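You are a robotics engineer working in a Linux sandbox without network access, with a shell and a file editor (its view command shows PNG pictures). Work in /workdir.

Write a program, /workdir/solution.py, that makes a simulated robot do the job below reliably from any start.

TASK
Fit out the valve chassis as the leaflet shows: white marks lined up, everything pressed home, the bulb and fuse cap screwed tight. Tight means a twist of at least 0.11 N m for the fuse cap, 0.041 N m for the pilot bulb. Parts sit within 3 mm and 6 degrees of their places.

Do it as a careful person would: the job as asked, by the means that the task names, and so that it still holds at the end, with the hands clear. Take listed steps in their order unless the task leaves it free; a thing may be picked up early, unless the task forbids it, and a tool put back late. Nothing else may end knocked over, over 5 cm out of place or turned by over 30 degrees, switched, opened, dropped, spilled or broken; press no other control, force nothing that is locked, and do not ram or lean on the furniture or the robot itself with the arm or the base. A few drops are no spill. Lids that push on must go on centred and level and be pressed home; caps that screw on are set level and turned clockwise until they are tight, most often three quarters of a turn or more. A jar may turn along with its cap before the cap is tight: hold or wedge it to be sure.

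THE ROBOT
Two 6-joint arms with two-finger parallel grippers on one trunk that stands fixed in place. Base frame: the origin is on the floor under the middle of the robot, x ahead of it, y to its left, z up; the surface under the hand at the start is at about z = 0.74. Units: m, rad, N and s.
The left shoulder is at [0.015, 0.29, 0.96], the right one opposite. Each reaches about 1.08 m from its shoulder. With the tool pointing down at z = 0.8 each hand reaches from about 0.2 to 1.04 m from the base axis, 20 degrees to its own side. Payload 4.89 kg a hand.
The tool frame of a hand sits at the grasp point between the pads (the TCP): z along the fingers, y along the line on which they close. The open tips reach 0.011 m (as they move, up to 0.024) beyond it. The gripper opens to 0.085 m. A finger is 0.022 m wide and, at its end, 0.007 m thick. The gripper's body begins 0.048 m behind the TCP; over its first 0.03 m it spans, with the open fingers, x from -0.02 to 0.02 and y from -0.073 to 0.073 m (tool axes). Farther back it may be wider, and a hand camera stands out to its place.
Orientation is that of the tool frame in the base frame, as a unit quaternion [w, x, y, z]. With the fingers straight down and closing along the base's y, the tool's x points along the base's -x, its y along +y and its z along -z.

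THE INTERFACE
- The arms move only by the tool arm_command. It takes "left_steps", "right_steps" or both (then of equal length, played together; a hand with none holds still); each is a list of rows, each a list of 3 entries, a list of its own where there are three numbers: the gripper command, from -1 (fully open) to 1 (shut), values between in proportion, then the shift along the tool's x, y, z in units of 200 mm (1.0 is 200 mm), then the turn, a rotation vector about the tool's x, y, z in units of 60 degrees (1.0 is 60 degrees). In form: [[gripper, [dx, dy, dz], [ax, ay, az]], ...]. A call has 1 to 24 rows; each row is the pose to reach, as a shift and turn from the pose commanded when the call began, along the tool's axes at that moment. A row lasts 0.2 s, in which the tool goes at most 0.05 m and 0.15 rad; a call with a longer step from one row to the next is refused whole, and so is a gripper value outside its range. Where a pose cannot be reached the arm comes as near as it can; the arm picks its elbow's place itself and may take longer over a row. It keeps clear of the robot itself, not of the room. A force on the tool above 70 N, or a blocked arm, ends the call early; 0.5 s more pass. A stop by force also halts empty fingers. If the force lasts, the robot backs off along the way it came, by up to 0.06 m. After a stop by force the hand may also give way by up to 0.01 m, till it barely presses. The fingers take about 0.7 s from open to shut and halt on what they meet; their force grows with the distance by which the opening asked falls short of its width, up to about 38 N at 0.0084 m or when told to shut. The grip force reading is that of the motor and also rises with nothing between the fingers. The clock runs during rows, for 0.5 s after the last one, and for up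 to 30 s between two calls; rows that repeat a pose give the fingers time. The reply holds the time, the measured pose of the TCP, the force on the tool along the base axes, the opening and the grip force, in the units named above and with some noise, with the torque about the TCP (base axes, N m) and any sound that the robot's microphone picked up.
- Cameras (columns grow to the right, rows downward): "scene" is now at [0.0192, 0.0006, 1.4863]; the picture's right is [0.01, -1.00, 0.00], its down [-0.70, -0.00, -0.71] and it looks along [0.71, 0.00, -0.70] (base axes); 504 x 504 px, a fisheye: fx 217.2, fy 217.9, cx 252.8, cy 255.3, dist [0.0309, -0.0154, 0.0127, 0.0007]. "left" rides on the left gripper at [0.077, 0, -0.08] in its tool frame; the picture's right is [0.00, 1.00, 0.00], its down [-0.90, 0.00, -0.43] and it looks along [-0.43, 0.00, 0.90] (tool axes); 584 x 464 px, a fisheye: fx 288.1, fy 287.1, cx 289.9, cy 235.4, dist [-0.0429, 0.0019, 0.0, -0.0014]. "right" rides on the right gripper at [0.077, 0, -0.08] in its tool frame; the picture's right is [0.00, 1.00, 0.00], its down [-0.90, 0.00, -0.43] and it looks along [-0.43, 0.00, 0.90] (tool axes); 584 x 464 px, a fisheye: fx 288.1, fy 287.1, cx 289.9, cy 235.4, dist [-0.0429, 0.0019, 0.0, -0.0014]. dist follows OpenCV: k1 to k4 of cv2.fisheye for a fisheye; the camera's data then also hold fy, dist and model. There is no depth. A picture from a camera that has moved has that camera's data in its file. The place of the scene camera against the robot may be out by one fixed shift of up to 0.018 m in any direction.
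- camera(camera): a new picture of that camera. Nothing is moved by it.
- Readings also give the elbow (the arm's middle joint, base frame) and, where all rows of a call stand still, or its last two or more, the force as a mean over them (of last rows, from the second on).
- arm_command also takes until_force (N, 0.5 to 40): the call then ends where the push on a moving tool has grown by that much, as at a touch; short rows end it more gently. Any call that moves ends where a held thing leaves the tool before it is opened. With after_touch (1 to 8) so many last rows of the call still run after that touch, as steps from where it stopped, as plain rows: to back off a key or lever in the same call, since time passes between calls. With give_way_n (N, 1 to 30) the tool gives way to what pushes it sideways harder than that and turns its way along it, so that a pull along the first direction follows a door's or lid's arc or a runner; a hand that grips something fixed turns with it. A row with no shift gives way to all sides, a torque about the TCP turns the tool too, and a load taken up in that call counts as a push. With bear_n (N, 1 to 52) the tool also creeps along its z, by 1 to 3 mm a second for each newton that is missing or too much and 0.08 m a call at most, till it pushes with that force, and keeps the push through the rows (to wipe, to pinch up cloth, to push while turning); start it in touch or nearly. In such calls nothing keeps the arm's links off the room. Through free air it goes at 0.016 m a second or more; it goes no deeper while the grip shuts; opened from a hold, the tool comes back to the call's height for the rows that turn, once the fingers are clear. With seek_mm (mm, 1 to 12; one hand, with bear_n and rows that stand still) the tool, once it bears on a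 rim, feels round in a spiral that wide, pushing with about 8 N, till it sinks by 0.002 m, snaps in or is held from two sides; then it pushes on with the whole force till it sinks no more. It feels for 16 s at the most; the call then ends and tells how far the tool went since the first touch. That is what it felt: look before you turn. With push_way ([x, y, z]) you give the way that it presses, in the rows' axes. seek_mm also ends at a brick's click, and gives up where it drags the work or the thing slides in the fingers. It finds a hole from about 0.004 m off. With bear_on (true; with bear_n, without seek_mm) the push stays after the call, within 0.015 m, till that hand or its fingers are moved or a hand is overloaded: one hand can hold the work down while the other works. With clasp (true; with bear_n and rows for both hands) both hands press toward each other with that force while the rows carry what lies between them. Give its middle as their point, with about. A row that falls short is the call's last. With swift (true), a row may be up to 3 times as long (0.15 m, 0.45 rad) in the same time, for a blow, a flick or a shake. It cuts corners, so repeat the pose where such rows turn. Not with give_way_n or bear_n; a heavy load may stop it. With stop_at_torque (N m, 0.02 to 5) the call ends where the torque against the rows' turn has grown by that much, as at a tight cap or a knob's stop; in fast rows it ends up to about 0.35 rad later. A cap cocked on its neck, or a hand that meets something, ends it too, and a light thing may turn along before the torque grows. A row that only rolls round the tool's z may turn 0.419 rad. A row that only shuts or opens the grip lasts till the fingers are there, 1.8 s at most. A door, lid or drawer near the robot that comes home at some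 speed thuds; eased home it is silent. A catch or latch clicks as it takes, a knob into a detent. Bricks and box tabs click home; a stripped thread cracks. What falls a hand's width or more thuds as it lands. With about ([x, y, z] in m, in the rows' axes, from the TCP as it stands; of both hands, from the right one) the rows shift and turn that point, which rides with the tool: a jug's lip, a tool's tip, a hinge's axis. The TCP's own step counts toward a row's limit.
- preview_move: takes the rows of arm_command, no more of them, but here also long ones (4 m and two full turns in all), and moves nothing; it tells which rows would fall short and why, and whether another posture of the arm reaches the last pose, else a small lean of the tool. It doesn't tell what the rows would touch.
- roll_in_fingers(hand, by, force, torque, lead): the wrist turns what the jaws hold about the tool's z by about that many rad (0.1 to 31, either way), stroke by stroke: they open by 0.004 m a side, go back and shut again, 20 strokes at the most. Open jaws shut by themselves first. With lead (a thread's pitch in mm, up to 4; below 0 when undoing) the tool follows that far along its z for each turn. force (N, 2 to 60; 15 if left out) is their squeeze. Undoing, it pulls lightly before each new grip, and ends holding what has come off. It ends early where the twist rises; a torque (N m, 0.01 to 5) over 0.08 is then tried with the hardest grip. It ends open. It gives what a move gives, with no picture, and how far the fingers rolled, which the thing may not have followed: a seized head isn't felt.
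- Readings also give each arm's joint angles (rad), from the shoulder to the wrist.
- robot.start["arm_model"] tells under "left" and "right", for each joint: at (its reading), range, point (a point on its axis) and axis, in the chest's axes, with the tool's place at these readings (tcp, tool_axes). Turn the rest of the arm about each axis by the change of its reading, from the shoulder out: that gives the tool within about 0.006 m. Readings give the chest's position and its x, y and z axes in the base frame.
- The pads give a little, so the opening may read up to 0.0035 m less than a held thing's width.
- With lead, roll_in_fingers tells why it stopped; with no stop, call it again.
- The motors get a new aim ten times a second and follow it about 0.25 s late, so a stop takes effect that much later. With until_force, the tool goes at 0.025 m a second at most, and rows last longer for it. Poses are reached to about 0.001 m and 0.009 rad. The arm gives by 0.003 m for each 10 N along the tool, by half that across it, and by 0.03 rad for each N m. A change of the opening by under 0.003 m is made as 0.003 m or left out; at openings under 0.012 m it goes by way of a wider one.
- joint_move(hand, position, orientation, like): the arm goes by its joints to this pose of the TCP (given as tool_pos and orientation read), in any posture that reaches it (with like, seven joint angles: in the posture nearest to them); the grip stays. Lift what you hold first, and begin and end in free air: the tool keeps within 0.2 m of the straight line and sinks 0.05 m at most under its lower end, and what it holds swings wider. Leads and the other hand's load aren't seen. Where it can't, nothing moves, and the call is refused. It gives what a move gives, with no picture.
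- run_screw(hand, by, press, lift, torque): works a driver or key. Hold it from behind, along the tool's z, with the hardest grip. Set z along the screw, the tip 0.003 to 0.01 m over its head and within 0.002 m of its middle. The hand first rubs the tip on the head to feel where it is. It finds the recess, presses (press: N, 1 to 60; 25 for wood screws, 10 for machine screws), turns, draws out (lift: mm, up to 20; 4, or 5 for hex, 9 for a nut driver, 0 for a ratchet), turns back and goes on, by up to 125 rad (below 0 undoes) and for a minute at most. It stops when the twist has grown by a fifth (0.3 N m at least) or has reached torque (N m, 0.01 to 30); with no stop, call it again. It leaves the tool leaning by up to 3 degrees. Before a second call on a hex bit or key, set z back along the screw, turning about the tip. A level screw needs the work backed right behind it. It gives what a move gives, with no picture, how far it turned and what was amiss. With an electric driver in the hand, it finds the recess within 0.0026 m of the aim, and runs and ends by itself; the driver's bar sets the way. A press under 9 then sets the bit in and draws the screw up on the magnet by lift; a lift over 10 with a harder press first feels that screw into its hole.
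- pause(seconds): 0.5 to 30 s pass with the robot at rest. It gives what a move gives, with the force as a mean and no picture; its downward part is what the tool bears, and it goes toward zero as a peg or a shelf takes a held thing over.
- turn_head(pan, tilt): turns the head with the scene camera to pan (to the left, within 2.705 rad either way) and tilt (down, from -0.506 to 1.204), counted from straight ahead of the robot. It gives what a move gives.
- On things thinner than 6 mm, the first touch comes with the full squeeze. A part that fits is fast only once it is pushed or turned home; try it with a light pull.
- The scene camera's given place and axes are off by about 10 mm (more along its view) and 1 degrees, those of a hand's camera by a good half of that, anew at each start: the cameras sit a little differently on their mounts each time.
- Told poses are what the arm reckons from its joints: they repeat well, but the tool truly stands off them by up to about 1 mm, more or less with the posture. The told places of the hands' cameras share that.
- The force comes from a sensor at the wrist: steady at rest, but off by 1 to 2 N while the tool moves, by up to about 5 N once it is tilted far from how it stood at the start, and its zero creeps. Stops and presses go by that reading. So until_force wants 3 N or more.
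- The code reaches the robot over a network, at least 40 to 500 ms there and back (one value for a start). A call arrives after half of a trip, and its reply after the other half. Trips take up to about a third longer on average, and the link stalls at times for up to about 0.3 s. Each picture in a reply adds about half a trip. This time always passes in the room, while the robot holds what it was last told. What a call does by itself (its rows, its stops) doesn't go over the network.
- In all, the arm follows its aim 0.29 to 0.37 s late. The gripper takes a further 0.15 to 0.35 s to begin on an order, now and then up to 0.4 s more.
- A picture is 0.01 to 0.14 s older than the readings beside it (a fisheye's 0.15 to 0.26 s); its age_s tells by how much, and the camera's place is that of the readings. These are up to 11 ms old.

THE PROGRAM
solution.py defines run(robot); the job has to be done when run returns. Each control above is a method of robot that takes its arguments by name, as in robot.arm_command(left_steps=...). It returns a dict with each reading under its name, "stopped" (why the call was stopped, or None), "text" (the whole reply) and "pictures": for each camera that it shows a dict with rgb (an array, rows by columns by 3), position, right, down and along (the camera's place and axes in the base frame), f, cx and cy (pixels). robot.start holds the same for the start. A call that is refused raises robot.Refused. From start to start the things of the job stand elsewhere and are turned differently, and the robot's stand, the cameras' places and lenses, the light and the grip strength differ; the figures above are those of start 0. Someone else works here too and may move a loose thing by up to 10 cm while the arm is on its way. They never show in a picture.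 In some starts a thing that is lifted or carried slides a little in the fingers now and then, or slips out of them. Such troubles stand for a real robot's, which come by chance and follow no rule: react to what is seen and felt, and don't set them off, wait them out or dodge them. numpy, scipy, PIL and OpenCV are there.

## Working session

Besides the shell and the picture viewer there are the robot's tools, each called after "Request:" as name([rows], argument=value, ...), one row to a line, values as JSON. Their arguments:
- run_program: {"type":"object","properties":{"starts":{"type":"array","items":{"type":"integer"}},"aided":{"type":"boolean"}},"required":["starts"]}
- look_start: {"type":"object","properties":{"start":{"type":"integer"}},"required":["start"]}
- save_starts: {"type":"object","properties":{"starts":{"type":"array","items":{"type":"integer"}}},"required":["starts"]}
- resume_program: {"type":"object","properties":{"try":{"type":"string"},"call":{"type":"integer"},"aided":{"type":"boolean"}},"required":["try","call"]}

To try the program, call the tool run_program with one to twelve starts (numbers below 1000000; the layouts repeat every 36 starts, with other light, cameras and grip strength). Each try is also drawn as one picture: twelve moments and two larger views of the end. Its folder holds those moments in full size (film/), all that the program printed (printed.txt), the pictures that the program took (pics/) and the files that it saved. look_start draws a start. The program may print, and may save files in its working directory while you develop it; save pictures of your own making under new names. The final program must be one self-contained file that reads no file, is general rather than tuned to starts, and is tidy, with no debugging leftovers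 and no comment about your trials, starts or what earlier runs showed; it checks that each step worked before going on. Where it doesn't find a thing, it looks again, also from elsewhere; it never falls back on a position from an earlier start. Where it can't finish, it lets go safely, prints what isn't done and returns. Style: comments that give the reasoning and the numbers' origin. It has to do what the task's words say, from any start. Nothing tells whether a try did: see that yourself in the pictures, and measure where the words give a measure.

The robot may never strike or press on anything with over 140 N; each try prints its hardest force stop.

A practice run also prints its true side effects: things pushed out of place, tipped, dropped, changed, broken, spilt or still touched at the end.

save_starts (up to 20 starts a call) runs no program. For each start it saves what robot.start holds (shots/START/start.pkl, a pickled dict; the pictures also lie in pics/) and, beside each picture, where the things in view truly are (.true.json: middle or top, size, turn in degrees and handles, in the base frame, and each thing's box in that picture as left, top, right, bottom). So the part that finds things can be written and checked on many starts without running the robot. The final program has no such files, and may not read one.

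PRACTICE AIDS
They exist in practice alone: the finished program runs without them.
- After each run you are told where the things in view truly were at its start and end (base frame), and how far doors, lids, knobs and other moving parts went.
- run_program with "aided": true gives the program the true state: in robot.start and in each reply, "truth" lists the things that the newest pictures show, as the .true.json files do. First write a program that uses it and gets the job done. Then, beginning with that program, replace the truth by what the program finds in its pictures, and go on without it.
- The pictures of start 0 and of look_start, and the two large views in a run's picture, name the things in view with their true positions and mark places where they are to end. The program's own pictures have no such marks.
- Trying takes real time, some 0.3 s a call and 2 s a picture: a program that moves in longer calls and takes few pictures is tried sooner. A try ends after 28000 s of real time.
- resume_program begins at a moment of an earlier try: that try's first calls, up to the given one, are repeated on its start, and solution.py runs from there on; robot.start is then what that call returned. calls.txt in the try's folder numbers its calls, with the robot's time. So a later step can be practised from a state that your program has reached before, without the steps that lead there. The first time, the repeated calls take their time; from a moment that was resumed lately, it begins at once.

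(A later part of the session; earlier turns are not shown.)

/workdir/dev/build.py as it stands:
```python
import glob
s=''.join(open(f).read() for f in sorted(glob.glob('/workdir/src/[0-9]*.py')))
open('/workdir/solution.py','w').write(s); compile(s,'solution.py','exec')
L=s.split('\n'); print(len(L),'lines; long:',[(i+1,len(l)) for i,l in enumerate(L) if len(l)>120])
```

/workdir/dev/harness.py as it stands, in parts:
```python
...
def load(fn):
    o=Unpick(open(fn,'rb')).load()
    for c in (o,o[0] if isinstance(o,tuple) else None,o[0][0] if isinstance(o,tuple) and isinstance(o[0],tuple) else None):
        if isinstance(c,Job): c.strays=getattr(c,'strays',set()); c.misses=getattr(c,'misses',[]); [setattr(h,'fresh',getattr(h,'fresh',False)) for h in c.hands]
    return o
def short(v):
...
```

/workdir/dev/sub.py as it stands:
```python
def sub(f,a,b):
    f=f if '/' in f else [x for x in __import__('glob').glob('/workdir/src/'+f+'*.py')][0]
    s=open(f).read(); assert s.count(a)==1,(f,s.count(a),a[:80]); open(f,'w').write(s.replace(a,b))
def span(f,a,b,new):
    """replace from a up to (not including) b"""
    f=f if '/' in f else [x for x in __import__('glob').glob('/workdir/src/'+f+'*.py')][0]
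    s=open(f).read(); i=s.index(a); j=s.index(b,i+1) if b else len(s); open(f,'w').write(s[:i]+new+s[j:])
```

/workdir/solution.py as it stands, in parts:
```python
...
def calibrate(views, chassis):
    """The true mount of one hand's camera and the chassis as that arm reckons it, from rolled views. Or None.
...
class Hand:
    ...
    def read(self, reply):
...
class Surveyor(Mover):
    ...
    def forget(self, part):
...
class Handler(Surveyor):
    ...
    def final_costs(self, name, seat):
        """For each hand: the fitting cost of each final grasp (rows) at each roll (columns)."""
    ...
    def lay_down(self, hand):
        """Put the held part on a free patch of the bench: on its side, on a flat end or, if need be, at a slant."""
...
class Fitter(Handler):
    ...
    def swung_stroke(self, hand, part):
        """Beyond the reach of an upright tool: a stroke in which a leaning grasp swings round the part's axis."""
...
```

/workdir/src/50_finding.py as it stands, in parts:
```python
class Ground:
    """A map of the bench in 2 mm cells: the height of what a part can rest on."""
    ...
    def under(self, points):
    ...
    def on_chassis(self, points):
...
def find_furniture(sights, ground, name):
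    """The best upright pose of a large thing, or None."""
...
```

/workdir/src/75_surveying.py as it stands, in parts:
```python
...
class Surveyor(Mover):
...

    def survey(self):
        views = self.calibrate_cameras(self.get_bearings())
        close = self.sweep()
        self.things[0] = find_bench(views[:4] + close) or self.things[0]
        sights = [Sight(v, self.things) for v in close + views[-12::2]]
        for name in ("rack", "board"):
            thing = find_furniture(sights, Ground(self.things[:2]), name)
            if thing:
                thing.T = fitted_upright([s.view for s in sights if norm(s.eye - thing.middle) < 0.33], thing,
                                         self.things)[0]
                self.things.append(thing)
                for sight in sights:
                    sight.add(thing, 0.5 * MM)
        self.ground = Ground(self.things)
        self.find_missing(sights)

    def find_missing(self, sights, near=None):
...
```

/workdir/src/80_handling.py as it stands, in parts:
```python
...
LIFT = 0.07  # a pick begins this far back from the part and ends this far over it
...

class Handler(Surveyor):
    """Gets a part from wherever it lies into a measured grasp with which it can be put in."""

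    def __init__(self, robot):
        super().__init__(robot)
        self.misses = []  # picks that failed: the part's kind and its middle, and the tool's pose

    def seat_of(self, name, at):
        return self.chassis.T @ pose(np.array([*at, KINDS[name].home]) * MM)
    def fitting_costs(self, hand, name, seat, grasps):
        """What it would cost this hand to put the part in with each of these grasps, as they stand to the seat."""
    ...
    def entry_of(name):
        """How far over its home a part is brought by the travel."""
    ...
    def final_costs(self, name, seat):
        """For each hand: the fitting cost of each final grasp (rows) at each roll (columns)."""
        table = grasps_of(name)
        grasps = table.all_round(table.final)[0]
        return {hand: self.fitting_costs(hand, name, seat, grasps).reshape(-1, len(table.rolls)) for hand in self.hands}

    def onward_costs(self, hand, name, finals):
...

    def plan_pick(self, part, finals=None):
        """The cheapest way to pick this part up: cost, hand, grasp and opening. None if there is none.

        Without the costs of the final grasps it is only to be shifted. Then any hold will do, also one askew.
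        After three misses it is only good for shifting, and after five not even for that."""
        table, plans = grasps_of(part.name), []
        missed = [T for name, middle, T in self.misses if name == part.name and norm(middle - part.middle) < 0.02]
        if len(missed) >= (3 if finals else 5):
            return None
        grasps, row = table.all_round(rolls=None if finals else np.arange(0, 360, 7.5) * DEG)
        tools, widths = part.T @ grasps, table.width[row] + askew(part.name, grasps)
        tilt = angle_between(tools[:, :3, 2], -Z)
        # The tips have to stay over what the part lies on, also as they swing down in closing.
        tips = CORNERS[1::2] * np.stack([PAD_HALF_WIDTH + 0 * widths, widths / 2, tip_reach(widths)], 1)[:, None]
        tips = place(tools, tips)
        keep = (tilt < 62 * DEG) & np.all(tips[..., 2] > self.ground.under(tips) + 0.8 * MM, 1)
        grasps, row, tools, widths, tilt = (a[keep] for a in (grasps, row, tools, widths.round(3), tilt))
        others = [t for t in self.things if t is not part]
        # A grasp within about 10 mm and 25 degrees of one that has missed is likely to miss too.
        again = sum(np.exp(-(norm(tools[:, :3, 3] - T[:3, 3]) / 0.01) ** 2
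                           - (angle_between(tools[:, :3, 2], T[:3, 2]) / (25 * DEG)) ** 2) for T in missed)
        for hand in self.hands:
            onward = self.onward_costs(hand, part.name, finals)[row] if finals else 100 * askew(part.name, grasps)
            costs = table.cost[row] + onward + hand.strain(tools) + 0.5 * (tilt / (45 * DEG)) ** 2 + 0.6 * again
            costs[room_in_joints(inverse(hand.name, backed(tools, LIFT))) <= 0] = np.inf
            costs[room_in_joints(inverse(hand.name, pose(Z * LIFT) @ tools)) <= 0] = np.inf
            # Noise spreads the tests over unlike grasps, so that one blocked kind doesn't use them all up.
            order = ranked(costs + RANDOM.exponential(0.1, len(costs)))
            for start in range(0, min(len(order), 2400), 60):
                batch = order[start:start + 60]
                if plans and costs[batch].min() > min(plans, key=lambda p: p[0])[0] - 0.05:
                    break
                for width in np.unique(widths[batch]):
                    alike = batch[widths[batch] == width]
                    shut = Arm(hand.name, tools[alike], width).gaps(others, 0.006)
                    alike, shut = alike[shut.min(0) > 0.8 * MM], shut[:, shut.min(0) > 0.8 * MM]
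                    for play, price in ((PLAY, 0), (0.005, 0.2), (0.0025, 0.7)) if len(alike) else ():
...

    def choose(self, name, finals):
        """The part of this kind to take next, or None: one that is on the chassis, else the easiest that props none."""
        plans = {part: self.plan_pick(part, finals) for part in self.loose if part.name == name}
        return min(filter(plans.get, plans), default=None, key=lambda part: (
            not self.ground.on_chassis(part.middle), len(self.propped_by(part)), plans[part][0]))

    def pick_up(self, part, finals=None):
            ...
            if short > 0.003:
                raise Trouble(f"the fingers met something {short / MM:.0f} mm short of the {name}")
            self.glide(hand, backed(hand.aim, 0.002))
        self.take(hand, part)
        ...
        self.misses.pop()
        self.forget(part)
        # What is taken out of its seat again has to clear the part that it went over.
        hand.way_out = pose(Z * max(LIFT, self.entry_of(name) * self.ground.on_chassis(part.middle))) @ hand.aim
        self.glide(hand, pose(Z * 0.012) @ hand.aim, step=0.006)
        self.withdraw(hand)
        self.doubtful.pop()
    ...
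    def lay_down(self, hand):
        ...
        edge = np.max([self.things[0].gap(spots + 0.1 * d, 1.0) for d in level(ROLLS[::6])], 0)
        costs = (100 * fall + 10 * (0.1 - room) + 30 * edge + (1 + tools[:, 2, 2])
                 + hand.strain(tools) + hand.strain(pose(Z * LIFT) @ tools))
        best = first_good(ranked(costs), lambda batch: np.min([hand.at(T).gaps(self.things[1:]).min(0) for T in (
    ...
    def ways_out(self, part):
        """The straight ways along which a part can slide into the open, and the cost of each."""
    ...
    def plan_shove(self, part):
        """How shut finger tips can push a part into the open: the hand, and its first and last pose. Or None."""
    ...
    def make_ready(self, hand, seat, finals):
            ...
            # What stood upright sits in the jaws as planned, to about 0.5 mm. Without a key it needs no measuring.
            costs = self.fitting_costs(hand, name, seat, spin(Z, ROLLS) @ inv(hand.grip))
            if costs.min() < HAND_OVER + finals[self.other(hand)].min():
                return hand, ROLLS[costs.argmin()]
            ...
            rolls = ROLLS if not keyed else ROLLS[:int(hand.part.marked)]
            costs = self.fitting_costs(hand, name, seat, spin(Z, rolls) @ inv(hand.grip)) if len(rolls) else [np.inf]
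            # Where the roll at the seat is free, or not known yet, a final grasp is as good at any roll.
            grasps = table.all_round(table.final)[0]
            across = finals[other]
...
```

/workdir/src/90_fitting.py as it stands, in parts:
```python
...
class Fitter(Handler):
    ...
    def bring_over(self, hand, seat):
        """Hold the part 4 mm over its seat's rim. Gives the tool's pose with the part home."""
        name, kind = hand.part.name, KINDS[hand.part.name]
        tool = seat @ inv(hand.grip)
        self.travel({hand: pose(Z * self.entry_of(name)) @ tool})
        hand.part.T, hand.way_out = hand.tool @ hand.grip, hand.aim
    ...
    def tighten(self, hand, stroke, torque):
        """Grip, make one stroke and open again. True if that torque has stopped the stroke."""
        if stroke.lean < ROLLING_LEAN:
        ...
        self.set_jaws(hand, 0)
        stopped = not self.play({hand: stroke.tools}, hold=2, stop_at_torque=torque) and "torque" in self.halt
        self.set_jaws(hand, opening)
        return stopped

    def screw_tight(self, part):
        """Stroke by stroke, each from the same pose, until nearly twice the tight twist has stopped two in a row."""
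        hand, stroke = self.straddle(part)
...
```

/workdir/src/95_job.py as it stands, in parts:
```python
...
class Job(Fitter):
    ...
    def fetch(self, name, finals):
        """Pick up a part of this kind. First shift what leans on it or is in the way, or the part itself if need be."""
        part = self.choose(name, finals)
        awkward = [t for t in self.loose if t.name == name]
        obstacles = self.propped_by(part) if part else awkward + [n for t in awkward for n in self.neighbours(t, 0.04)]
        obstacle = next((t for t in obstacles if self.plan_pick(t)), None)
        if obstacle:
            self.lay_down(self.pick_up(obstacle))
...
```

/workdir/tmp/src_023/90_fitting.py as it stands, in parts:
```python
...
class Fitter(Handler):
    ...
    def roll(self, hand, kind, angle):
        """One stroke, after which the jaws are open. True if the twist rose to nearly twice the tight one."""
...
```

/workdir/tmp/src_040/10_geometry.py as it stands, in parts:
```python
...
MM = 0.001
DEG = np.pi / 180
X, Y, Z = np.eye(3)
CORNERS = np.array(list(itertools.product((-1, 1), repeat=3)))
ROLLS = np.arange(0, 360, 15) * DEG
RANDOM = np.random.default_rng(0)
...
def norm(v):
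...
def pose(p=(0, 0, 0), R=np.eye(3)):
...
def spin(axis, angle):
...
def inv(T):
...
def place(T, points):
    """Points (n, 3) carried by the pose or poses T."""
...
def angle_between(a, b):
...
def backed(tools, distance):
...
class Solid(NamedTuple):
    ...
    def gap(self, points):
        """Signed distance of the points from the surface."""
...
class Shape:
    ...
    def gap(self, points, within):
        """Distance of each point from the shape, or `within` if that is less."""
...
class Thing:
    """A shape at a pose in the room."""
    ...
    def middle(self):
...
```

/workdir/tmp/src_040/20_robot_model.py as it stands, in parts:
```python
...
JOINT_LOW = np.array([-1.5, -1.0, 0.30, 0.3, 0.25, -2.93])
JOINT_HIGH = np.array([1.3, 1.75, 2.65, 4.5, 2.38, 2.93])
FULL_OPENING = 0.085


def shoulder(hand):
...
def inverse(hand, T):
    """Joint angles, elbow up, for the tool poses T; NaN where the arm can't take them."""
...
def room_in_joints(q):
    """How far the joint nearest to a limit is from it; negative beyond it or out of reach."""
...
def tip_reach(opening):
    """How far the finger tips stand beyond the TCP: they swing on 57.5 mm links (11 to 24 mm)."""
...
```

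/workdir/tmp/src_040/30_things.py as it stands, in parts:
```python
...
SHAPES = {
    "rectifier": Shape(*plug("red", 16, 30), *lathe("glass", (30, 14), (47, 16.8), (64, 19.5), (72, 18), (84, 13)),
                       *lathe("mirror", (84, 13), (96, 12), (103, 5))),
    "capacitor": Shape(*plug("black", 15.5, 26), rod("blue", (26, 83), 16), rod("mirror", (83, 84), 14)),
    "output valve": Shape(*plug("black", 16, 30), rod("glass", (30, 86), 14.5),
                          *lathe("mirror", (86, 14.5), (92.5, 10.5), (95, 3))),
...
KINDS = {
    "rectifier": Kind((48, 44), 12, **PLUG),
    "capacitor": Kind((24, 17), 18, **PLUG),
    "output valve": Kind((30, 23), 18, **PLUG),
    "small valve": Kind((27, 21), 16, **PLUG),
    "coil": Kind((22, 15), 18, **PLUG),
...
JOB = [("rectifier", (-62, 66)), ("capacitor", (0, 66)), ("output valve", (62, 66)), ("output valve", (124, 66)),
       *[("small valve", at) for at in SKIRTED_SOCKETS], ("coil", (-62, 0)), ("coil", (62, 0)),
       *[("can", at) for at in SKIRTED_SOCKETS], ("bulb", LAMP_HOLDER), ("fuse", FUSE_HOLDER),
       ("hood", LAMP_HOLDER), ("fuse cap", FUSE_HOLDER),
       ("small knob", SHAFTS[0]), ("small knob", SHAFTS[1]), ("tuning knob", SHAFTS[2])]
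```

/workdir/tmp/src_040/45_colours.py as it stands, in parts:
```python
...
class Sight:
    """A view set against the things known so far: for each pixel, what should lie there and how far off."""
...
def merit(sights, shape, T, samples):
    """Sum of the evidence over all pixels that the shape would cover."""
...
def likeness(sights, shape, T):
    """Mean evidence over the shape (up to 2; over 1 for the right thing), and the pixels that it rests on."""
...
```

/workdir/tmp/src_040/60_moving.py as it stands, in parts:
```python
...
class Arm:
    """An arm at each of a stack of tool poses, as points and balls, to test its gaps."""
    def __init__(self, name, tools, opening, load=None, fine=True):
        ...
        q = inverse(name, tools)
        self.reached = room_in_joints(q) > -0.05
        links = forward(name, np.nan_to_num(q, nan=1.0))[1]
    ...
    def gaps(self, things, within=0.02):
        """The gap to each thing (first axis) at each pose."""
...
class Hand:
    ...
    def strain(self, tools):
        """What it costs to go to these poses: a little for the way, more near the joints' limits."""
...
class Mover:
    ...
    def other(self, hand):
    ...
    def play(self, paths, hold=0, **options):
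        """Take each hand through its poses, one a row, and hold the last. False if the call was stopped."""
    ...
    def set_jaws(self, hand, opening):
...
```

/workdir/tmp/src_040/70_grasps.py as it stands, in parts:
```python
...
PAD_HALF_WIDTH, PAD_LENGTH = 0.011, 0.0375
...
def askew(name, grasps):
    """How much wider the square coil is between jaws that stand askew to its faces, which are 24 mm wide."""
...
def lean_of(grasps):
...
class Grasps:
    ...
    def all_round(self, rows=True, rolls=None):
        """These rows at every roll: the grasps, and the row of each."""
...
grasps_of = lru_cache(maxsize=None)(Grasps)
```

```bash
cd /workdir; sed -n '1211,1232p' runs/042_start29/log.txt | cut -c1-200; echo ...; sed -n '1374,$p' runs/042_start29/log.txt | grep "stop_at_torque\|^#\|^!!" | cut -c1-175
```

```text
986 t1982.1 2   l p[953.4, 38.8, 841.4] F[-0.3, -0.7, -0.1] M[0.08, -0.02, 0.05] w19.1 g47
987 t1984.3 15 {'until_force': 4}  l p[953.6, 38.7, 838.1] F[-0.1, -0.8, 0.3] M[0.09, -0.04, 0.04] w19.1 g46 STOP stopped in row 8 (left hand): the force on the tool changed by as much as was asked; t
# foot 60.8
# foot 60.8
988 t1985.5 2   l p[954.0, 36.3, 841.4] F[-0.3, -0.6, -0.6] M[0.07, -0.03, 0.01] w19.1 g47
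989 t1987.7 15 {'until_force': 4}  l p[953.9, 36.6, 838.1] F[0.0, -1.0, 0.2] M[0.13, -0.01, 0.05] w19.1 g46 STOP stopped in row 8 (left hand): the force on the tool changed by as much as was asked; th
# foot 60.7
# foot 60.7
990 t1989.0 2   l p[954.2, 35.6, 841.2] F[-0.3, -0.6, -0.6] M[0.07, -0.06, 0.03] w19.1 g47
991 t1991.2 15 {'until_force': 4}  l p[954.3, 35.3, 837.8] F[-0.1, -0.5, 1.0] M[0.07, 0.02, 0.02] w19.1 g47 STOP stopped in row 8 (left hand): the force on the tool changed by as much as was asked; th
# foot 60.4
# foot 60.4
992 t1992.4 2   l p[953.7, 38.3, 841.6] F[-0.3, -0.8, -1.0] M[0.08, -0.07, 0.03] w19.1 g46
993 t1994.5 15 {'until_force': 4}  l p[953.7, 38.4, 838.2] F[-0.2, -0.7, 1.1] M[0.08, 0.03, 0.04] w19.1 g46 STOP stopped in row 7 (left hand): the force on the tool changed by as much as was asked; th
# foot 60.8
# foot 60.8
994 t1995.7 2   l p[952.7, 37.1, 841.3] F[-0.4, -0.5, -0.2] M[0.06, -0.04, 0.02] w19.1 g47
995 t1998.0 15 {'until_force': 4}  l p[952.8, 37.1, 837.9] F[-0.4, -0.6, 0.1] M[0.06, -0.07, 0.04] w19.1 g47 STOP stopped in row 8 (left hand): the force on the tool changed by as much as was asked; t
# foot 60.6
# foot 60.6
996 t1999.2 2   l p[952.1, 36.0, 840.9] F[0.0, -0.5, -0.3] M[0.07, 0.0, 0.02] w19.1 g46
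997 t2001.5 15 {'until_force': 4}  l p[952.0, 36.1, 838.1] F[0.1, -0.7, 0.4] M[0.07, 0.0, 0.02] w19.1 g47 STOP stopped in row 8 (left hand): the force on the tool changed by as much as was asked; the 
...
# foot 61.3
# foot 61.3
# foot 56.4
# foot 56.4
# enter left -> None cpu 0.0
1081 t2161.4 7 {'stop_at_torque': 0.15}  l p[954.5, 39.3, 833.4] F[0.6, 0.1, -1.1] M[0.19, -0.07, 0.08] w19.1 g47
# put_in left -> None cpu 0.3
# straddle fuse cap[960.0, 34.7, 804.0] -> (left (.. 0.524)) cpu 0.5
1087 t2175.2 16 {'stop_at_torque': 0.209}  l p[956.9, 44.5, 829.0] F[4.5, -0.8, 0.8] M[0.17, -0.05, 0.14] w19.1 g47
1091 t2186.6 16 {'stop_at_torque': 0.209}  l p[956.6, 44.8, 828.5] F[-0.2, -4.2, -0.4] M[0.1, -0.05, 0.01] w19.6 g47
1095 t2196.7 16 {'stop_at_torque': 0.209}  l p[956.6, 44.3, 828.1] F[2.0, -3.4, -0.6] M[0.04, -0.03, 0.09] w19.1 g47
1099 t2207.3 16 {'stop_at_torque': 0.209}  l p[956.8, 45.0, 829.4] F[-3.5, -1.5, 1.6] M[0.07, -0.13, 0.03] w19.1 g46
1103 t2217.7 16 {'stop_at_torque': 0.209}  l p[956.8, 44.1, 827.9] F[1.0, -1.0, -0.7] M[0.2, -0.12, 0.08] w19.6 g46
1107 t2227.6 16 {'stop_at_torque': 0.209}  l p[956.6, 45.1, 829.5] F[-3.2, -0.8, 3.1] M[0.09, -0.26, 0.04] w19.1 g47
1111 t2237.9 16 {'stop_at_torque': 0.209}  l p[957.0, 44.5, 827.9] F[0.9, -0.8, -0.8] M[0.2, 0.04, 0.08] w19.1 g47
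1115 t2248.5 16 {'stop_at_torque': 0.209}  l p[956.6, 44.6, 829.5] F[1.0, -1.0, 1.9] M[0.12, -0.02, 0.05] w19.1 g46
1119 t2258.5 16 {'stop_at_torque': 0.209}  l p[956.6, 44.7, 827.3] F[3.5, -0.8, -0.4] M[0.18, 0.07, 0.04] w19.1 g47
1123 t2268.4 16 {'stop_at_torque': 0.209}  l p[956.5, 46.1, 830.7] F[-5.0, 2.4, 5.4] M[0.16, 0.05, 0.24] w18.7 g47
1127 t2279.0 16 {'stop_at_torque': 0.209}  l p[956.7, 44.9, 827.7] F[0.5, -1.9, -3.5] M[0.07, 0.02, 0.24] w19.6 g46
1131 t2289.6 16 {'stop_at_torque': 0.209}  l p[957.0, 44.3, 829.4] F[-0.9, -1.1, -0.4] M[0.0, 0.07, 0.25] w19.6 g47
1135 t2299.5 16 {'stop_at_torque': 0.209}  l p[956.7, 44.6, 829.0] F[1.8, -0.4, -0.4] M[0.08, -0.04, 0.38] w19.6 g47
1139 t2309.4 16 {'stop_at_torque': 0.209}  l p[956.6, 44.9, 828.3] F[-1.0, -1.9, -0.6] M[0.01, 0.07, 0.34] w19.1 g47
1143 t2319.2 16 {'stop_at_torque': 0.209}  l p[956.7, 44.9, 828.5] F[-2.1, -1.7, -0.6] M[0.02, -0.08, 0.37] w19.1 g47
1147 t2329.1 16 {'stop_at_torque': 0.209}  l p[956.7, 45.2, 828.7] F[1.4, -2.4, -0.6] M[0.04, 0.05, 0.44] w19.1 g47
1151 t2339.1 16 {'stop_at_torque': 0.209}  l p[956.5, 45.1, 828.4] F[1.0, 0.8, -0.2] M[0.02, -0.03, 0.42] w19.1 g47
1155 t2349.2 16 {'stop_at_torque': 0.209}  l p[956.6, 44.6, 828.5] F[-0.2, -1.3, -0.7] M[0.15, 0.06, 0.42] w19.1 g47
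# screw_tight TROUBLE the fuse cap doesn't get tight
!! fuse cap: the fuse cap doesn't get tight
# straddle fuse cap[960.0, 34.7, 804.0] -> (left (.. 0.524)) cpu 0.4
1162 t2362.2 16 {'stop_at_torque': 0.209}  l p[949.0, 36.2, 828.9] F[1.6, -1.1, 0.4] M[0.16, 0.05, -0.05] w18.7 g46 STOP stopped in row 4 (left hand): the torque grew by the a
1166 t2368.5 16 {'stop_at_torque': 0.209}  l p[949.8, 36.3, 828.9] F[0.6, -1.4, -0.6] M[0.16, -0.1, -0.02] w19.1 g47 STOP stopped in row 4 (left hand): the torque grew by the 
# screw_tight fuse cap[960.0, 34.7, 804.0] -> None cpu 0.4
# press_top fuse cap[960.0, 34.7, 804.0] -> -0.316 cpu 0.3
```

```bash
cd /workdir; export OMP_NUM_THREADS=1 OPENBLAS_NUM_THREADS=1; cat > tmp/fur.py <<'E'
import sys,glob; sys.path.insert(0,'/workdir/dev')
from harness import *
def d(t): return t and ((t.T[:2,3]*1000).round().tolist(),round(np.degrees(np.arctan2(t.T[1,0],t.T[0,0]))))
def one(f):
    c,views=load(f); t0=time.time(); old=c.things[2]; things=c.things[:2]
    S=[Sight(v,things) for v in views]; new=find_furniture(S,Ground(things),'leaflet')
    lk=lambda t: t and (round(likeness(S,SHAPES['leaflet'],t.T)[0],2),round(float(merit(S,SHAPES['leaflet'],t.T,2000)),2))
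    S=[Sight(v,c.things[:3]) for v in views]; r,b=c.things[3:5]
    m=lambda n,t: float(merit(S,SHAPES[n],t.T,3000))
    holes=lambda t: np.mean([likeness(S,Shape(*SHAPES['rack'].solids[1:]),t.T)[0]])
    return f[5:16],d(old),lk(old),d(new),lk(new),'swap %.2f'%(m('rack',r)+m('board',b)-m('rack',b)-m('board',r)),'holes %.2f %.2f'%(holes(r),holes(b)),round(time.time()-t0)
import multiprocessing as mp
F=[sorted(glob.glob(r+'/rec/*find_missing.pkl'))[0] for r in sorted(glob.glob('runs/041_*')+glob.glob('runs/039_*')) if glob.glob(r+'/rec/*find_missing.pkl')]
with mp.Pool(2) as P:
    for r in P.map(one,F,1): print(*r)
E
timeout 100 python3 tmp/fur.py
```

```text
039_start75 ([936.0, 16.0], 13) (0.0, 0.0) ([942.0, 22.0], 14) (0.0, 0.0) swap 1.45 holes 1.93 -0.55 8
039_start77 ([966.0, 44.0], -1) (0.0, 0.0) ([971.0, 45.0], -3) (0.0, 0.0) swap 1.54 holes 1.93 -0.39 10
039_start82 ([932.0, 1.0], 2) (0.0, 0.0) ([925.0, -0.0], 0) (1.06, 0.04) swap 1.39 holes 1.91 -0.19 8
039_start86 ([995.0, -51.0], -10) (0.0, 0.0) ([997.0, -43.0], -11) (0.0, 0.0) swap 1.47 holes 1.91 -0.50 8
039_start90 ([937.0, -42.0], 14) (0.0, 0.0) ([987.0, -43.0], 0) (-2.5, -0.01) swap 1.31 holes 1.93 -0.42 6
039_start91 ([1045.0, 37.0], -5) (0.0, 0.0) ([1055.0, 45.0], -4) (0.0, 0.0) swap 1.55 holes 1.27 -0.80 6
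041_start24 ([891.0, -239.0], 28) (0.0, 0.0) ([953.0, -188.0], 1) (1.45, 0.29) swap 1.13 holes 1.91 -0.74 6
041_start25 ([859.0, 20.0], 2) (0.0, 0.0) ([854.0, 21.0], 2) (0.31, 0.0) swap -1.45 holes -0.46 1.89 8
041_start28 ([1054.0, 80.0], -8) (0.0, 0.0) ([1063.0, 93.0], -7) (0.0, 0.0) swap 1.48 holes 1.92 -0.80 8
041_start29 ([1045.0, 51.0], -1) (0.0, 0.0) ([1045.0, 56.0], -4) (1.32, 0.02) swap 1.17 holes 1.95 -0.32 8
041_start32 ([861.0, 144.0], 9) (0.0, 0.0) None None swap 1.22 holes 1.91 -0.01 10
041_start33 ([930.0, -115.0], 8) (0.0, 0.0) ([931.0, -117.0], 7) (0.0, 0.0) swap 1.42 holes 1.04 -0.45 8
041_start34 ([873.0, 5.0], 9) (0.0, 0.0) ([870.0, 4.0], 9) (0.0, 0.0) swap 1.40 holes 1.40 -0.29 8
041_start35 ([900.0, -188.0], 5) (0.0, 0.0) ([910.0, -187.0], 5) (0.0, 0.0) swap 1.37 holes 1.91 -0.50 6
```

```bash
cd /workdir; export OMP_NUM_THREADS=1 OPENBLAS_NUM_THREADS=1; sed -n '/^1128 /,/^1136 /p' runs/042_start29/log.txt | cut -c1-130; python3 - <<'E'
import sys; sys.path.insert(0,'/workdir/dev')
from sub import *
sub('90','''        stopped = not self.play({hand: stroke.tools}, hold=2, stop_at_torque=torque) and "torque" in self.halt
        self.set_jaws(hand, opening)
        return stopped
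''','''        stopped = not self.play({hand: stroke.tools}, hold=2, stop_at_torque=torque) and "torque" in self.halt
        # The pads may also slip round a tight part without a stop. Then that twist leaves the wrist as they open.
        twist = hand.torque[2]
        self.set_jaws(hand, opening)
        return stopped or twist - hand.torque[2] > torque
''')
sub('90','''True if that torque has stopped the stroke."""''','''True if the part has stood up to that torque."""''')
sub('90','''until nearly twice the tight twist has stopped two in a row."""''','''until two in a row have met nearly twice the tight twist."""''')
sub('80','''class Handler(Surveyor):''','''def turnable(name, costs):
    """Costs by roll at the seat (last axis). A screwed part also needs room to be turned on to the next roll."""
    return np.where(np.isfinite(np.roll(costs, 1, -1)), costs, np.inf) if KINDS[name].torque else costs


class Handler(Surveyor):''')
sub('80','''        return {hand: self.fitting_costs(hand, name, seat, grasps).reshape(-1, len(table.rolls)) for hand in self.hands}
''','''        return {hand: turnable(name, self.fitting_costs(hand, name, seat, grasps).reshape(-1, len(table.rolls)))
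                for hand in self.hands}
''')
sub('80','''            costs = self.fitting_costs(hand, name, seat, spin(Z, ROLLS) @ inv(hand.grip))
            if costs.min()''','''            costs = turnable(name, self.fitting_costs(hand, name, seat, spin(Z, ROLLS) @ inv(hand.grip)))
            if costs.min()''')
sub('80','''if len(rolls) else [np.inf]
''','''if len(rolls) else [np.inf]
            costs = turnable(name, costs)
''')
sub('80','''    def plan_pick(self, part, finals=None):''','''    def plan_pick(self, part, finals=None, among=None):''')
sub('80','''        others = [t for t in self.things if t is not part]
        # A grasp within''','''        others = [t for t in among or self.things if t is not part]
        # A grasp within''')
sub('80','''        costs = (100 * fall + 10 * (0.1 - room) + 30 * edge + (1 + tools[:, 2, 2])
''','''        # Best of all is a place that the other hand reaches too, which it does up to 0.92 m from its shoulder.
        beyond = np.maximum(norm((spots - shoulder(self.other(hand).name))[:, :2]) - 0.92, 0)
        costs = (100 * fall + 10 * (0.1 - room) + 30 * edge + 5 * beyond + (1 + tools[:, 2, 2])
''')
span('75','        sights = [Sight(v, self.things) for v in close + views[-12::2]]','            thing = find_furniture(sights, Ground(self.things[:2]), name)','''        self.place_leaflet(views[:4] + close + views[-12::2])
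        sights = [Sight(v, self.things) for v in close + views[-12::2]]
        # The two wooden blocks differ in little but the rack's holes: these score over 1 there, under 0 on the board.
        plainest = find_furniture(sights, Ground(self.things[:2]), "rack")
        holed = plainest is None or likeness(sights, Shape(*SHAPES["rack"].solids[1:]), plainest.T)[0] > 0.5
        for name in ("rack", "board") if holed else ("board", "rack"):
''')
sub('75','''    def survey(self):''','''    def place_leaflet(self, views):
        """Find the leaflet again, now that the cameras and the chassis are known, and keep the better pose."""
        sights, leaflet = [Sight(v, self.things[:2]) for v in views], self.things[2]
        again = find_furniture(sights, Ground(self.things[:2]), "leaflet") or leaflet
        leaflet.T = max(leaflet.T, again.T, key=lambda T: merit(sights, SHAPES["leaflet"], T, 2000))

    def survey(self):''')
sub('75','plainest = find','block = find'); sub('75','holed = plainest is None or likeness(sights, Shape(*SHAPES["rack"].solids[1:]), plainest.T)','holed = block is None or likeness(sights, Shape(*SHAPES["rack"].solids[1:]), block.T)')
E
cat > tmp/bar.py <<'E'
import sys,glob; sys.path.insert(0,'/workdir/dev')
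from harness import *
def one(s):
    c=load('tmp/st/%04d.pkl'%s); c.misses=[]; o=[]; t0=time.time()
    for h in c.hands: h.aim=h.rest
    for part in c.loose:
        if c.chassis.gap(part.middle,0.2)>0.1: continue
        last=max(i for i,(n,_) in enumerate(JOB) if n==part.name)
        due=[Thing(n,SHAPES[n],c.seat_of(n,at)) for n,at in JOB[:last]]; fixed=[t for t in c.things if t not in c.loose]
        b=c.plan_pick(part,None,fixed+due); b=b[0] if b else np.inf
        if b>0.6:
            a=c.plan_pick(part,None,fixed); a=a[0] if a else np.inf
            if b-a>0.25: o.append('%s %s %.1f>%.1f'%(part.name,(part.middle[:2]*1000).round(),a,b))
    return s,round(time.time()-t0),o
import multiprocessing as mp
with mp.Pool(2) as P:
    for r in P.imap(one,[28,29,32,33,34,35,25,3,5,14,19,9,7]): print(*r,flush=True)
E
timeout 50 python3 tmp/bar.py
```

```text
1128 t2280.8 1   l p[956.8, 44.8, 827.7] F[-0.5, -1.2, -0.6] M[0.08, -0.08, 0.07] w29.3 g0
1129 t2284.0 12   l p[949.2, 35.1, 829.4] F[-0.3, -0.8, -0.2] M[0.09, 0.01, 0.06] w29.3 g0
1130 t2285.6 1   l p[949.2, 34.6, 829.4] F[-0.8, -2.2, -0.2] M[0.1, -0.13, 0.06] w19.1 g47
1131 t2289.6 16 {'stop_at_torque': 0.209}  l p[957.0, 44.3, 829.4] F[-0.9, -1.1, -0.4] M[0.0, 0.07, 0.25] w19.6 g47
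1132 t2290.7 1   l p[957.0, 44.3, 829.4] F[-0.8, -1.3, -0.4] M[0.11, -0.12, 0.08] w29.3 g0
1133 t2293.9 12   l p[949.6, 34.9, 828.9] F[-0.7, -0.8, -0.6] M[0.08, -0.07, 0.05] w29.3 g0
1134 t2295.5 1   l p[949.6, 34.6, 829.0] F[0.9, -2.0, -0.2] M[0.08, 0.06, 0.01] w18.7 g46
1135 t2299.5 16 {'stop_at_torque': 0.209}  l p[956.7, 44.6, 829.0] F[1.8, -0.4, -0.4] M[0.08, -0.04, 0.38] w19.6 g47
1136 t2300.9 1   l p[956.7, 44.6, 828.9] F[-0.7, -0.9, -0.5] M[0.05, -0.1, 0.06] w29.3 g0
28 10 []
29 5 ['bulb [ 912. -170.] 1.1>1.4']
32 9 []
33 1 []
34 4 []
35 6 []
25 4 []
3 1 []
5 13 []
14 9 []
19 5 []
9 8 []
7 6 []
```

```bash
cd /workdir; export OMP_NUM_THREADS=1 OPENBLAS_NUM_THREADS=1; cat > tmp/p28.py <<'E'
import sys,glob; sys.path.insert(0,'/workdir/dev')
from harness import *
import core
c=load('tmp/st/0028.pkl'); c.misses=[]
for h in c.hands: h.aim=h.rest
P=[p for p in c.loose if p.middle[0]>0.94]
fixed=[t for t in c.things if t not in c.loose]
due=[Thing(n,SHAPES[n],c.seat_of(n,at)) for n,at in JOB[:3]]
for low,lift in ((0.3,0.07),(0.18,0.07),(0.3,0.04)):
    core.JOINT_LOW[2]=low; core.LIFT=lift
    for p in P:
        if p.name=='can': continue
        print(low,lift,p.name,(p.middle*1000).round(),p.T[:3,2].round(2),[short(c.plan_pick(p,None,a)[:2]) if c.plan_pick(p,None,a) else None for a in (fixed[:2]+fixed[3:],fixed,fixed+due)],flush=True)
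core.JOINT_LOW[2]=0.3; core.LIFT=0.07
p=[p for p in P if p.name=='output valve' and p.middle[1]<0.2][0]
for extra in ([],due):
    c.things+=extra; w,pr=c.ways_out(p); print('ways',w.round(2)[:,:2].tolist(),pr.round(1)); s=c.plan_shove(p); print(short(s))
E
timeout 100 python3 tmp/p28.py
```

```text
0.3 0.07 capacitor [947. 281. 756.] [0.71 0.7  0.02] ['(0.236 left)', '(0.236 left)', '(0.236 left)']
0.3 0.07 small valve [1081.  368.  754.] [ 0.28 -0.96  0.  ] ['(3.21 left)', '(3.21 left)', '(3.21 left)']
0.3 0.07 output valve [977. 124. 756.] [ 0.47  0.88 -0.  ] [None, None, None]
0.3 0.07 output valve [947. 354. 756.] [ 0.39  0.92 -0.05] ['(0.412 left)', '(0.412 left)', '(0.412 left)']
0.18 0.07 capacitor [947. 281. 756.] [0.71 0.7  0.02] ['(0.232 left)', '(0.232 left)', '(0.26 left)']
0.18 0.07 small valve [1081.  368.  754.] [ 0.28 -0.96  0.  ] ['(2.94 left)', '(2.94 left)', '(2.94 left)']
0.18 0.07 output valve [977. 124. 756.] [ 0.47  0.88 -0.  ] [None, None, None]
0.18 0.07 output valve [947. 354. 756.] [ 0.39  0.92 -0.05] ['(0.391 left)', '(0.391 left)', '(0.392 left)']
0.3 0.04 capacitor [947. 281. 756.] [0.71 0.7  0.02] ['(0.236 left)', '(0.277 left)', '(0.236 left)']
0.3 0.04 small valve [1081.  368.  754.] [ 0.28 -0.96  0.  ] ['(3.21 left)', '(3.21 left)', '(3.21 left)']
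0.3 0.04 output valve [977. 124. 756.] [ 0.47  0.88 -0.  ] [None, None, None]
0.3 0.04 output valve [947. 354. 756.] [ 0.39  0.92 -0.05] ['(0.412 left)', '(0.412 left)', '(0.412 left)']
ways [[0.02, 0.04], [0.02, 0.09], [0.01, -0.05], [0.02, -0.03], [0.01, -0.01], [0.02, -0.01], [0.02, -0.0], [0.02, 0.0], [0.02, 0.01], [0.02, 0.01], [0.02, 0.02]] [0.5 1.2 2.3 2.4 2.6 2.6 2.6 2.4 2.  1.5 1.1]
None
ways [[0.02, 0.04], [0.02, 0.09], [0.01, -0.05], [0.02, -0.03], [0.01, -0.01], [0.02, -0.01], [0.02, -0.0], [0.02, 0.0], [0.02, 0.01], [0.02, 0.01], [0.02, 0.02]] [0.5 1.2 2.3 2.4 2.6 2.6 2.6 2.4 2.  1.5 1.1]
None
```

```bash
cd /workdir; export OMP_NUM_THREADS=1 OPENBLAS_NUM_THREADS=1; cat > tmp/p28b.py <<'E'
import sys,glob; sys.path.insert(0,'/workdir/dev')
from harness import *
import core
c=load('tmp/st/0028.pkl'); c.misses=[]
for h in c.hands: h.aim=h.rest
part=[p for p in c.loose if p.name=='output valve' and p.middle[0]>0.94 and p.middle[1]<0.2][0]
fixed=[t for t in c.things if t not in c.loose]
due=[Thing(n,SHAPES[n],c.seat_of(n,at)) for n,at in JOB[:3]]
table=grasps_of(part.name); grasps,row=table.all_round(rolls=np.arange(0,360,float(sys.argv[1]))*DEG)
tools,widths=part.T@grasps,table.width[row]; tilt=angle_between(tools[:,:3,2],-Z)
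tips=place(tools,CORNERS[1::2]*np.stack([PAD_HALF_WIDTH+0*widths,widths/2,tip_reach(widths)],1)[:,None])
keep=(tilt<62*DEG)&np.all(tips[...,2]>c.ground.under(tips)+0.8*MM,1)
core.JOINT_LOW[2]=0.15
q=inverse('left',tools); keep&=room_in_joints(q)>0
i=np.flatnonzero(keep); print(len(i)); t0=time.time(); res=[]
for w in np.unique(widths[i].round(3)):
    a=i[widths[i].round(3)==w]
    for k in range(0,len(a),200):
        b=a[k:k+200]; g=Arm('left',tools[b],w+0.005).gaps(fixed[:2],0.006).min(0); res+=[(x,j) for x,j in zip(g,b) if x>0.8*MM]
print(len(res),time.time()-t0)
res.sort(key=lambda r:table.cost[row[r[1]]]-100*r[0])
for g,j in res[:14]:
    T=tools[j]; w=widths[j]
    print('gap %.1f/%.1f/%.1f cost %.2f tilt %.0f lean %.0f w %.0f elbow %.2f back %.2f up %.2f'%(g/MM,Arm('left',T[None],w+0.005).gaps(fixed).min()/MM,Arm('left',T[None],w+0.005).gaps(fixed+due).min()/MM,table.cost[row[j]],tilt[j]/DEG,lean_of(grasps[j])/DEG,w/MM,q[j,2],inverse('left',backed(T,0.07))[2],inverse('left',pose(Z*0.07)@T)[2]), 'station %.0f'%(place(grasps[j],Z[None]*tip_reach(w))[0,2]/MM))
E
(timeout 60 python3 tmp/p28b.py 7.5 > tmp/o1.txt &  timeout 60 python3 tmp/p28b.py 3 > tmp/o2.txt; wait); cat tmp/o1.txt tmp/o2.txt
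```

```text
1536
13 1.2213330268859863
gap 1.1/1.1/-12.1 cost 0.15 tilt 17 lean 105 w 29 elbow 0.15 back 0.29 up nan station 54
gap 2.2/2.2/-11.0 cost 0.33 tilt 17 lean 105 w 29 elbow 0.18 back 0.30 up nan station 48
gap 1.9/1.9/-15.7 cost 0.33 tilt 17 lean 105 w 29 elbow 0.18 back 0.30 up nan station 48
gap 1.2/1.2/-11.5 cost 0.35 tilt 17 lean 105 w 29 elbow 0.16 back 0.29 up nan station 53
gap 1.2/1.2/-13.0 cost 0.35 tilt 17 lean 105 w 29 elbow 0.16 back 0.29 up nan station 53
gap 3.1/3.1/-10.8 cost 1.73 tilt 17 lean 105 w 29 elbow 0.19 back 0.30 up nan station 48
gap 3.1/3.1/-15.6 cost 1.73 tilt 17 lean 105 w 29 elbow 0.19 back 0.30 up nan station 48
gap 2.2/2.2/-11.2 cost 1.75 tilt 17 lean 105 w 29 elbow 0.17 back 0.29 up nan station 53
gap 2.2/2.2/-13.5 cost 1.75 tilt 17 lean 105 w 29 elbow 0.17 back 0.29 up nan station 53
gap 2.2/2.2/-11.3 cost 1.77 tilt 17 lean 105 w 29 elbow 0.15 back 0.28 up nan station 58
gap 2.2/2.2/-11.3 cost 1.77 tilt 17 lean 105 w 29 elbow 0.15 back 0.28 up nan station 58
gap 1.3/1.3/-14.6 cost 2.45 tilt 17 lean 105 w 32 elbow 0.22 back 0.32 up nan station 33
gap 1.3/1.3/-9.9 cost 2.45 tilt 17 lean 105 w 32 elbow 0.22 back 0.32 up nan station 33
3854
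52 2.7454683780670166
gap 1.4/1.4/-11.1 cost 0.23 tilt 17 lean 105 w 29 elbow 0.25 back 0.38 up 0.13 station 69
gap 1.4/1.4/-11.1 cost 0.23 tilt 17 lean 105 w 29 elbow 0.25 back 0.38 up 0.13 station 69
gap 2.5/2.5/-10.1 cost 0.36 tilt 9 lean 90 w 29 elbow 0.16 back 0.26 up nan station 42
gap 2.5/2.5/-10.1 cost 0.36 tilt 9 lean 90 w 29 elbow 0.16 back 0.26 up nan station 42
gap 1.3/1.3/-8.2 cost 0.27 tilt 17 lean 105 w 29 elbow 0.22 back 0.37 up 0.06 station 79
gap 1.3/1.3/-8.2 cost 0.27 tilt 17 lean 105 w 29 elbow 0.22 back 0.37 up 0.06 station 79
gap 1.0/1.0/-10.4 cost 0.25 tilt 17 lean 105 w 29 elbow 0.24 back 0.37 up 0.10 station 74
gap 1.0/1.0/-10.0 cost 0.25 tilt 17 lean 105 w 29 elbow 0.24 back 0.37 up 0.10 station 74
gap 2.1/2.1/-10.9 cost 0.42 tilt 17 lean 105 w 29 elbow 0.26 back 0.39 up 0.14 station 68
gap 2.1/2.1/-10.9 cost 0.42 tilt 17 lean 105 w 29 elbow 0.26 back 0.39 up 0.14 station 68
gap 1.4/1.4/-10.9 cost 0.40 tilt 17 lean 105 w 29 elbow 0.27 back 0.39 up 0.16 station 63
gap 1.4/1.4/-10.9 cost 0.40 tilt 17 lean 105 w 29 elbow 0.27 back 0.39 up 0.16 station 63
gap 1.4/1.4/-10.8 cost 0.45 tilt 17 lean 105 w 29 elbow 0.25 back 0.38 up 0.11 station 73
gap 1.4/1.4/-10.8 cost 0.45 tilt 17 lean 105 w 29 elbow 0.25 back 0.38 up 0.11 station 73
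```

```bash
cd /workdir; export OMP_NUM_THREADS=1 OPENBLAS_NUM_THREADS=1; python3 - <<'E'
import sys; sys.path.insert(0,'/workdir/dev')
from sub import *
sub('80','''        Without the costs of the final grasps it is only to be shifted. Then any hold will do, also one askew.
''','''        Without the costs of the final grasps it is only to be shifted. Then any hold will do, also one askew
        or, as the last resort, one for which the arm stretches a little more than it otherwise does.
''')
sub('80','np.arange(0, 360, 7.5) * DEG)\n        tools, widths','np.arange(0, 360, 3.75) * DEG)\n        tools, widths')
sub('80','''            costs = table.cost[row] + onward + hand.strain(tools) + 0.5 * (tilt / (45 * DEG)) ** 2 + 0.6 * again
            costs[room_in_joints(inverse(hand.name, backed(tools, LIFT))) <= 0] = np.inf
            costs[room_in_joints(inverse(hand.name, pose(Z * LIFT) @ tools)) <= 0] = np.inf
''','''            strain = np.where(room_in_joints(inverse(hand.name, pose(Z * LIFT) @ tools)) > 0, hand.strain(tools), np.inf)
            if not finals:
                strain[np.isinf(strain) & (room_in_joints(inverse(hand.name, tools)) > -STRETCH)] = 1.5
            costs = table.cost[row] + onward + strain + 0.5 * (tilt / (45 * DEG)) ** 2 + 0.6 * again
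            costs[room_in_joints(inverse(hand.name, backed(tools, LIFT))) <= 0] = np.inf
''')
sub('80','            strain = np.where(room_in_joints(inverse(hand.name, pose(Z * LIFT) @ tools)) > 0, hand.strain(tools), np.inf)\n','''            strain = hand.strain(tools)
            strain[room_in_joints(inverse(hand.name, pose(Z * LIFT) @ tools)) <= 0] = np.inf
''')
sub('80','range(0, min(len(order), 2400), 60)','range(0, min(len(order), 2400 if finals else 6000), 60)')
sub('60','self.reached = room_in_joints(q) > -0.05','self.reached = room_in_joints(q) > -STRETCH')
sub('20','FULL_OPENING = 0.085\n','STRETCH = 0.09  # rad by which a joint may go beyond these ranges where there is no other way\nFULL_OPENING = 0.085\n')
sub('80','''        hand.way_out = pose(Z * max(LIFT, self.entry_of(name) * self.ground.on_chassis(part.middle))) @ hand.aim
''','''        lifted = pose(Z * max(LIFT, self.entry_of(name) * self.ground.on_chassis(part.middle))) @ hand.aim
        if room_in_joints(inverse(hand.name, lifted)) > -STRETCH or self.ground.on_chassis(part.middle):
            hand.way_out = lifted
''')
sub('80','''    def choose(self, name, finals):''','''    def will_be_barred(self, part):
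        """Whether no hand can take this part once the tall ones that come before it stand on the chassis."""
        if part not in self.barred:
            last = max(i for i, (name, _) in enumerate(JOB) if name == part.name)
            then = [t for t in self.things if t not in self.loose] + [
                Thing(name, SHAPES[name], self.seat_of(name, at)) for name, at in JOB[len(self.fitted):last]]
            self.barred[part] = self.chassis.gap(part.middle, 0.1) < 0.1 and not self.plan_pick(part, among=then)
        return self.barred[part]

    def choose(self, name, finals):''')
sub('80','''the tool's pose

    def seat_of''','''the tool's pose
        self.barred = {}  # what will_be_barred has found for each part

    def seat_of''')
sub('95','''        """Pick up a part of this kind. First shift what leans on it or is in the way, or the part itself if need be."""
''','''        """Pick up a part of this kind.

        First shift what leans on it or is in the way, or the part itself if need be; and any that is about to be barred."""
''')
sub('95','''First shift what leans on it or is in the way, or the part itself if need be; and any that is about to be barred."""''','''First shift any that would be barred later, what leans on it or is in its way, or the part itself."""''')
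sub('95','''        obstacle = next((t for t in obstacles if self.plan_pick(t)), None)
''','''        obstacle = next((t for t in [*filter(self.will_be_barred, self.loose), *obstacles] if self.plan_pick(t)), None)
''')
sub('/workdir/dev/harness.py',"c.misses=getattr(c,'misses',[]); [setattr","c.misses=getattr(c,'misses',[]); c.barred=getattr(c,'barred',{}); [setattr")
E
python3 dev/build.py
cat > tmp/bar.py <<'E'
import sys,glob; sys.path.insert(0,'/workdir/dev')
from harness import *
def one(s):
    c=load('tmp/st/%04d.pkl'%s); c.misses=[]; o=[]; t0=time.time()
    for h in c.hands: h.aim=h.rest
    for part in filter(c.will_be_barred,c.loose):
        p=c.plan_pick(part); o.append((short(part),p and (round(p[0],1),p[1].name,p[3],inverse(p[1].name,part.T@p[2])[2].round(2))))
    if s==28:
        for part in [p for p in c.loose if c.barred[p]]:
            T=part.T
            for k in range(3):
                part.T=pose(RANDOM.normal(0,MM,3)*[1,1,0])@T; p=c.plan_pick(part); o.append(p and round(p[0],1))
    return s,round(time.time()-t0),o
import multiprocessing as mp
with mp.Pool(2) as P:
    for r in P.imap(one,[28,29,32,5,34,35,14,19]): print(*r,flush=True)
E
timeout 80 python3 tmp/bar.py
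```

```text
2802 lines; long: []
28 29 [('output valve[976.7, 124.0, 755.6]', (np.float64(3.3), 'left', np.float64(0.034), np.float64(0.22))), np.float64(2.8), np.float64(3.2), np.float64(2.9)]
29 8 []
32 13 []
5 27 [('small valve[719.0, 222.1, 754.5]', None)]
34 6 []
35 8 []
14 12 []
19 6 []
```

```bash
cd /workdir; export OMP_NUM_THREADS=1 OPENBLAS_NUM_THREADS=1; cat > tmp/sv.py <<'E'
import sys,glob; sys.path.insert(0,'/workdir/dev')
from harness import *
def one(s):
    c,views=load(glob.glob(f'runs/041_start{s}/rec/*find_missing.pkl')[0]); c.things=c.things[:3]; c.loose=[]
    c.get_bearings=lambda:None; c.calibrate_cameras=lambda e:views[-4:]+[v for v in views[-6:] for _ in (0,1)]; c.sweep=lambda:views[:-6]
    import core; core.find_bench=lambda v:None; c.find_missing=lambda S:None
    c.survey(); o=[(t.name,(t.T[:2,3]*1000).round().tolist(),round(np.degrees(np.arctan2(t.T[1,0],t.T[0,0])))) for t in c.things]
    return s,o
def two(_):
    (views,ch),k,tr=load('runs/041_start30/rec/0016_calibrate.pkl'); r=calibrate(views,ch)
    c=load('tmp/st/0029.pkl'); c.things=c.things[:5]
    for name,at in JOB[:16]:
        p=Thing(name,SHAPES[name],c.seat_of(name,at))
        if name=='fuse cap': f=[v.min() for v in c.final_costs(name,p.T).values()]
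        c.things.append(p); c.fitted.append(p)
    st=c.swung_stroke(c.hands[0],p)
    c=load('tmp/st/0029.pkl'); h=c.hands[1]; part=[p for p in c.loose if p.name=='fuse cap'][0]
    for name,at in JOB[:15]:
        q=next(p for p in c.loose if p.name==name); c.forget(q); q.T=c.seat_of(name,at); c.things.append(q); c.fitted.append(q)
    finals=c.final_costs('fuse cap',c.seat_of(*JOB[15])); o=[short(c.plan_pick(part,finals))]
    plan=c.plan_pick(part); c.forget(part); h=plan[1]; h.part,h.grip,h.opening=part,inv(plan[2]),0.02
    for k in range(3):
        G=[]
        def tv(g): G.append(g[h]); raise Trouble
        c.travel=tv
        try: c.lay_down(h)
        except Trouble: pass
        part.T=pose(-Z*LIFT)@G[0]@h.grip; pl=c.plan_pick(part,finals); o.append((short(part.T),pl and (round(pl[0],1),pl[1].name)))
    return short(r),f,st.angle,st.lean,o
import multiprocessing as mp
with mp.Pool(2) as P:
    a=P.map_async(two,[0]); 
    for r in P.imap(one,[24,25]): print(*r,flush=True)
    print(a.get())
E
timeout 80 python3 tmp/sv.py; python3 -m pyflakes solution.py 2>&1 | head -3
```

```text
24 [('bench', [853.0, -67.0], 0), ('chassis', [818.0, -71.0], 91), ('leaflet', [953.0, -190.0], 1), ('rack', [723.0, 240.0], 0), ('board', [770.0, -401.0], 12)]
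25 [('bench', [764.0, -23.0], 0), ('chassis', [642.0, -94.0], -172), ('leaflet', [854.0, 20.0], 2), ('board', [623.0, -330.0], 0), ('rack', [624.0, 290.0], 0)]
[('(<[68.7, 1.1, -64.2] z[-0.422, 0.007, 0.907]> <[732.8, 29.9, 740.3] z[0.0, 0.0, 1.0]>)', [np.float64(7.1936482378725985), np.float64(inf)], 1.0, np.float64(0.5235987755982987), ['None', ('<[723.0, 173.1, 740.0] z[0.0, 0.0, 1.0]>', (np.float64(7.4), 'left')), ('<[712.3, 142.3, 740.0] z[0.0, 0.0, 1.0]>', (np.float64(7.4), 'left')), ('<[732.9, 152.4, 740.0] z[0.0, 0.0, 1.0]>', (np.float64(7.4), 'left'))])]
python3.13: No module named pyflakes
```

```bash
cd /workdir; python3 dev/build.py; cp solution.py tmp/solution_043.py; rm -rf tmp/src_043; cp -r src tmp/src_043; python3 -c "import ast;ast.parse(open('solution.py').read())"
```

```text
2802 lines; long: []
```

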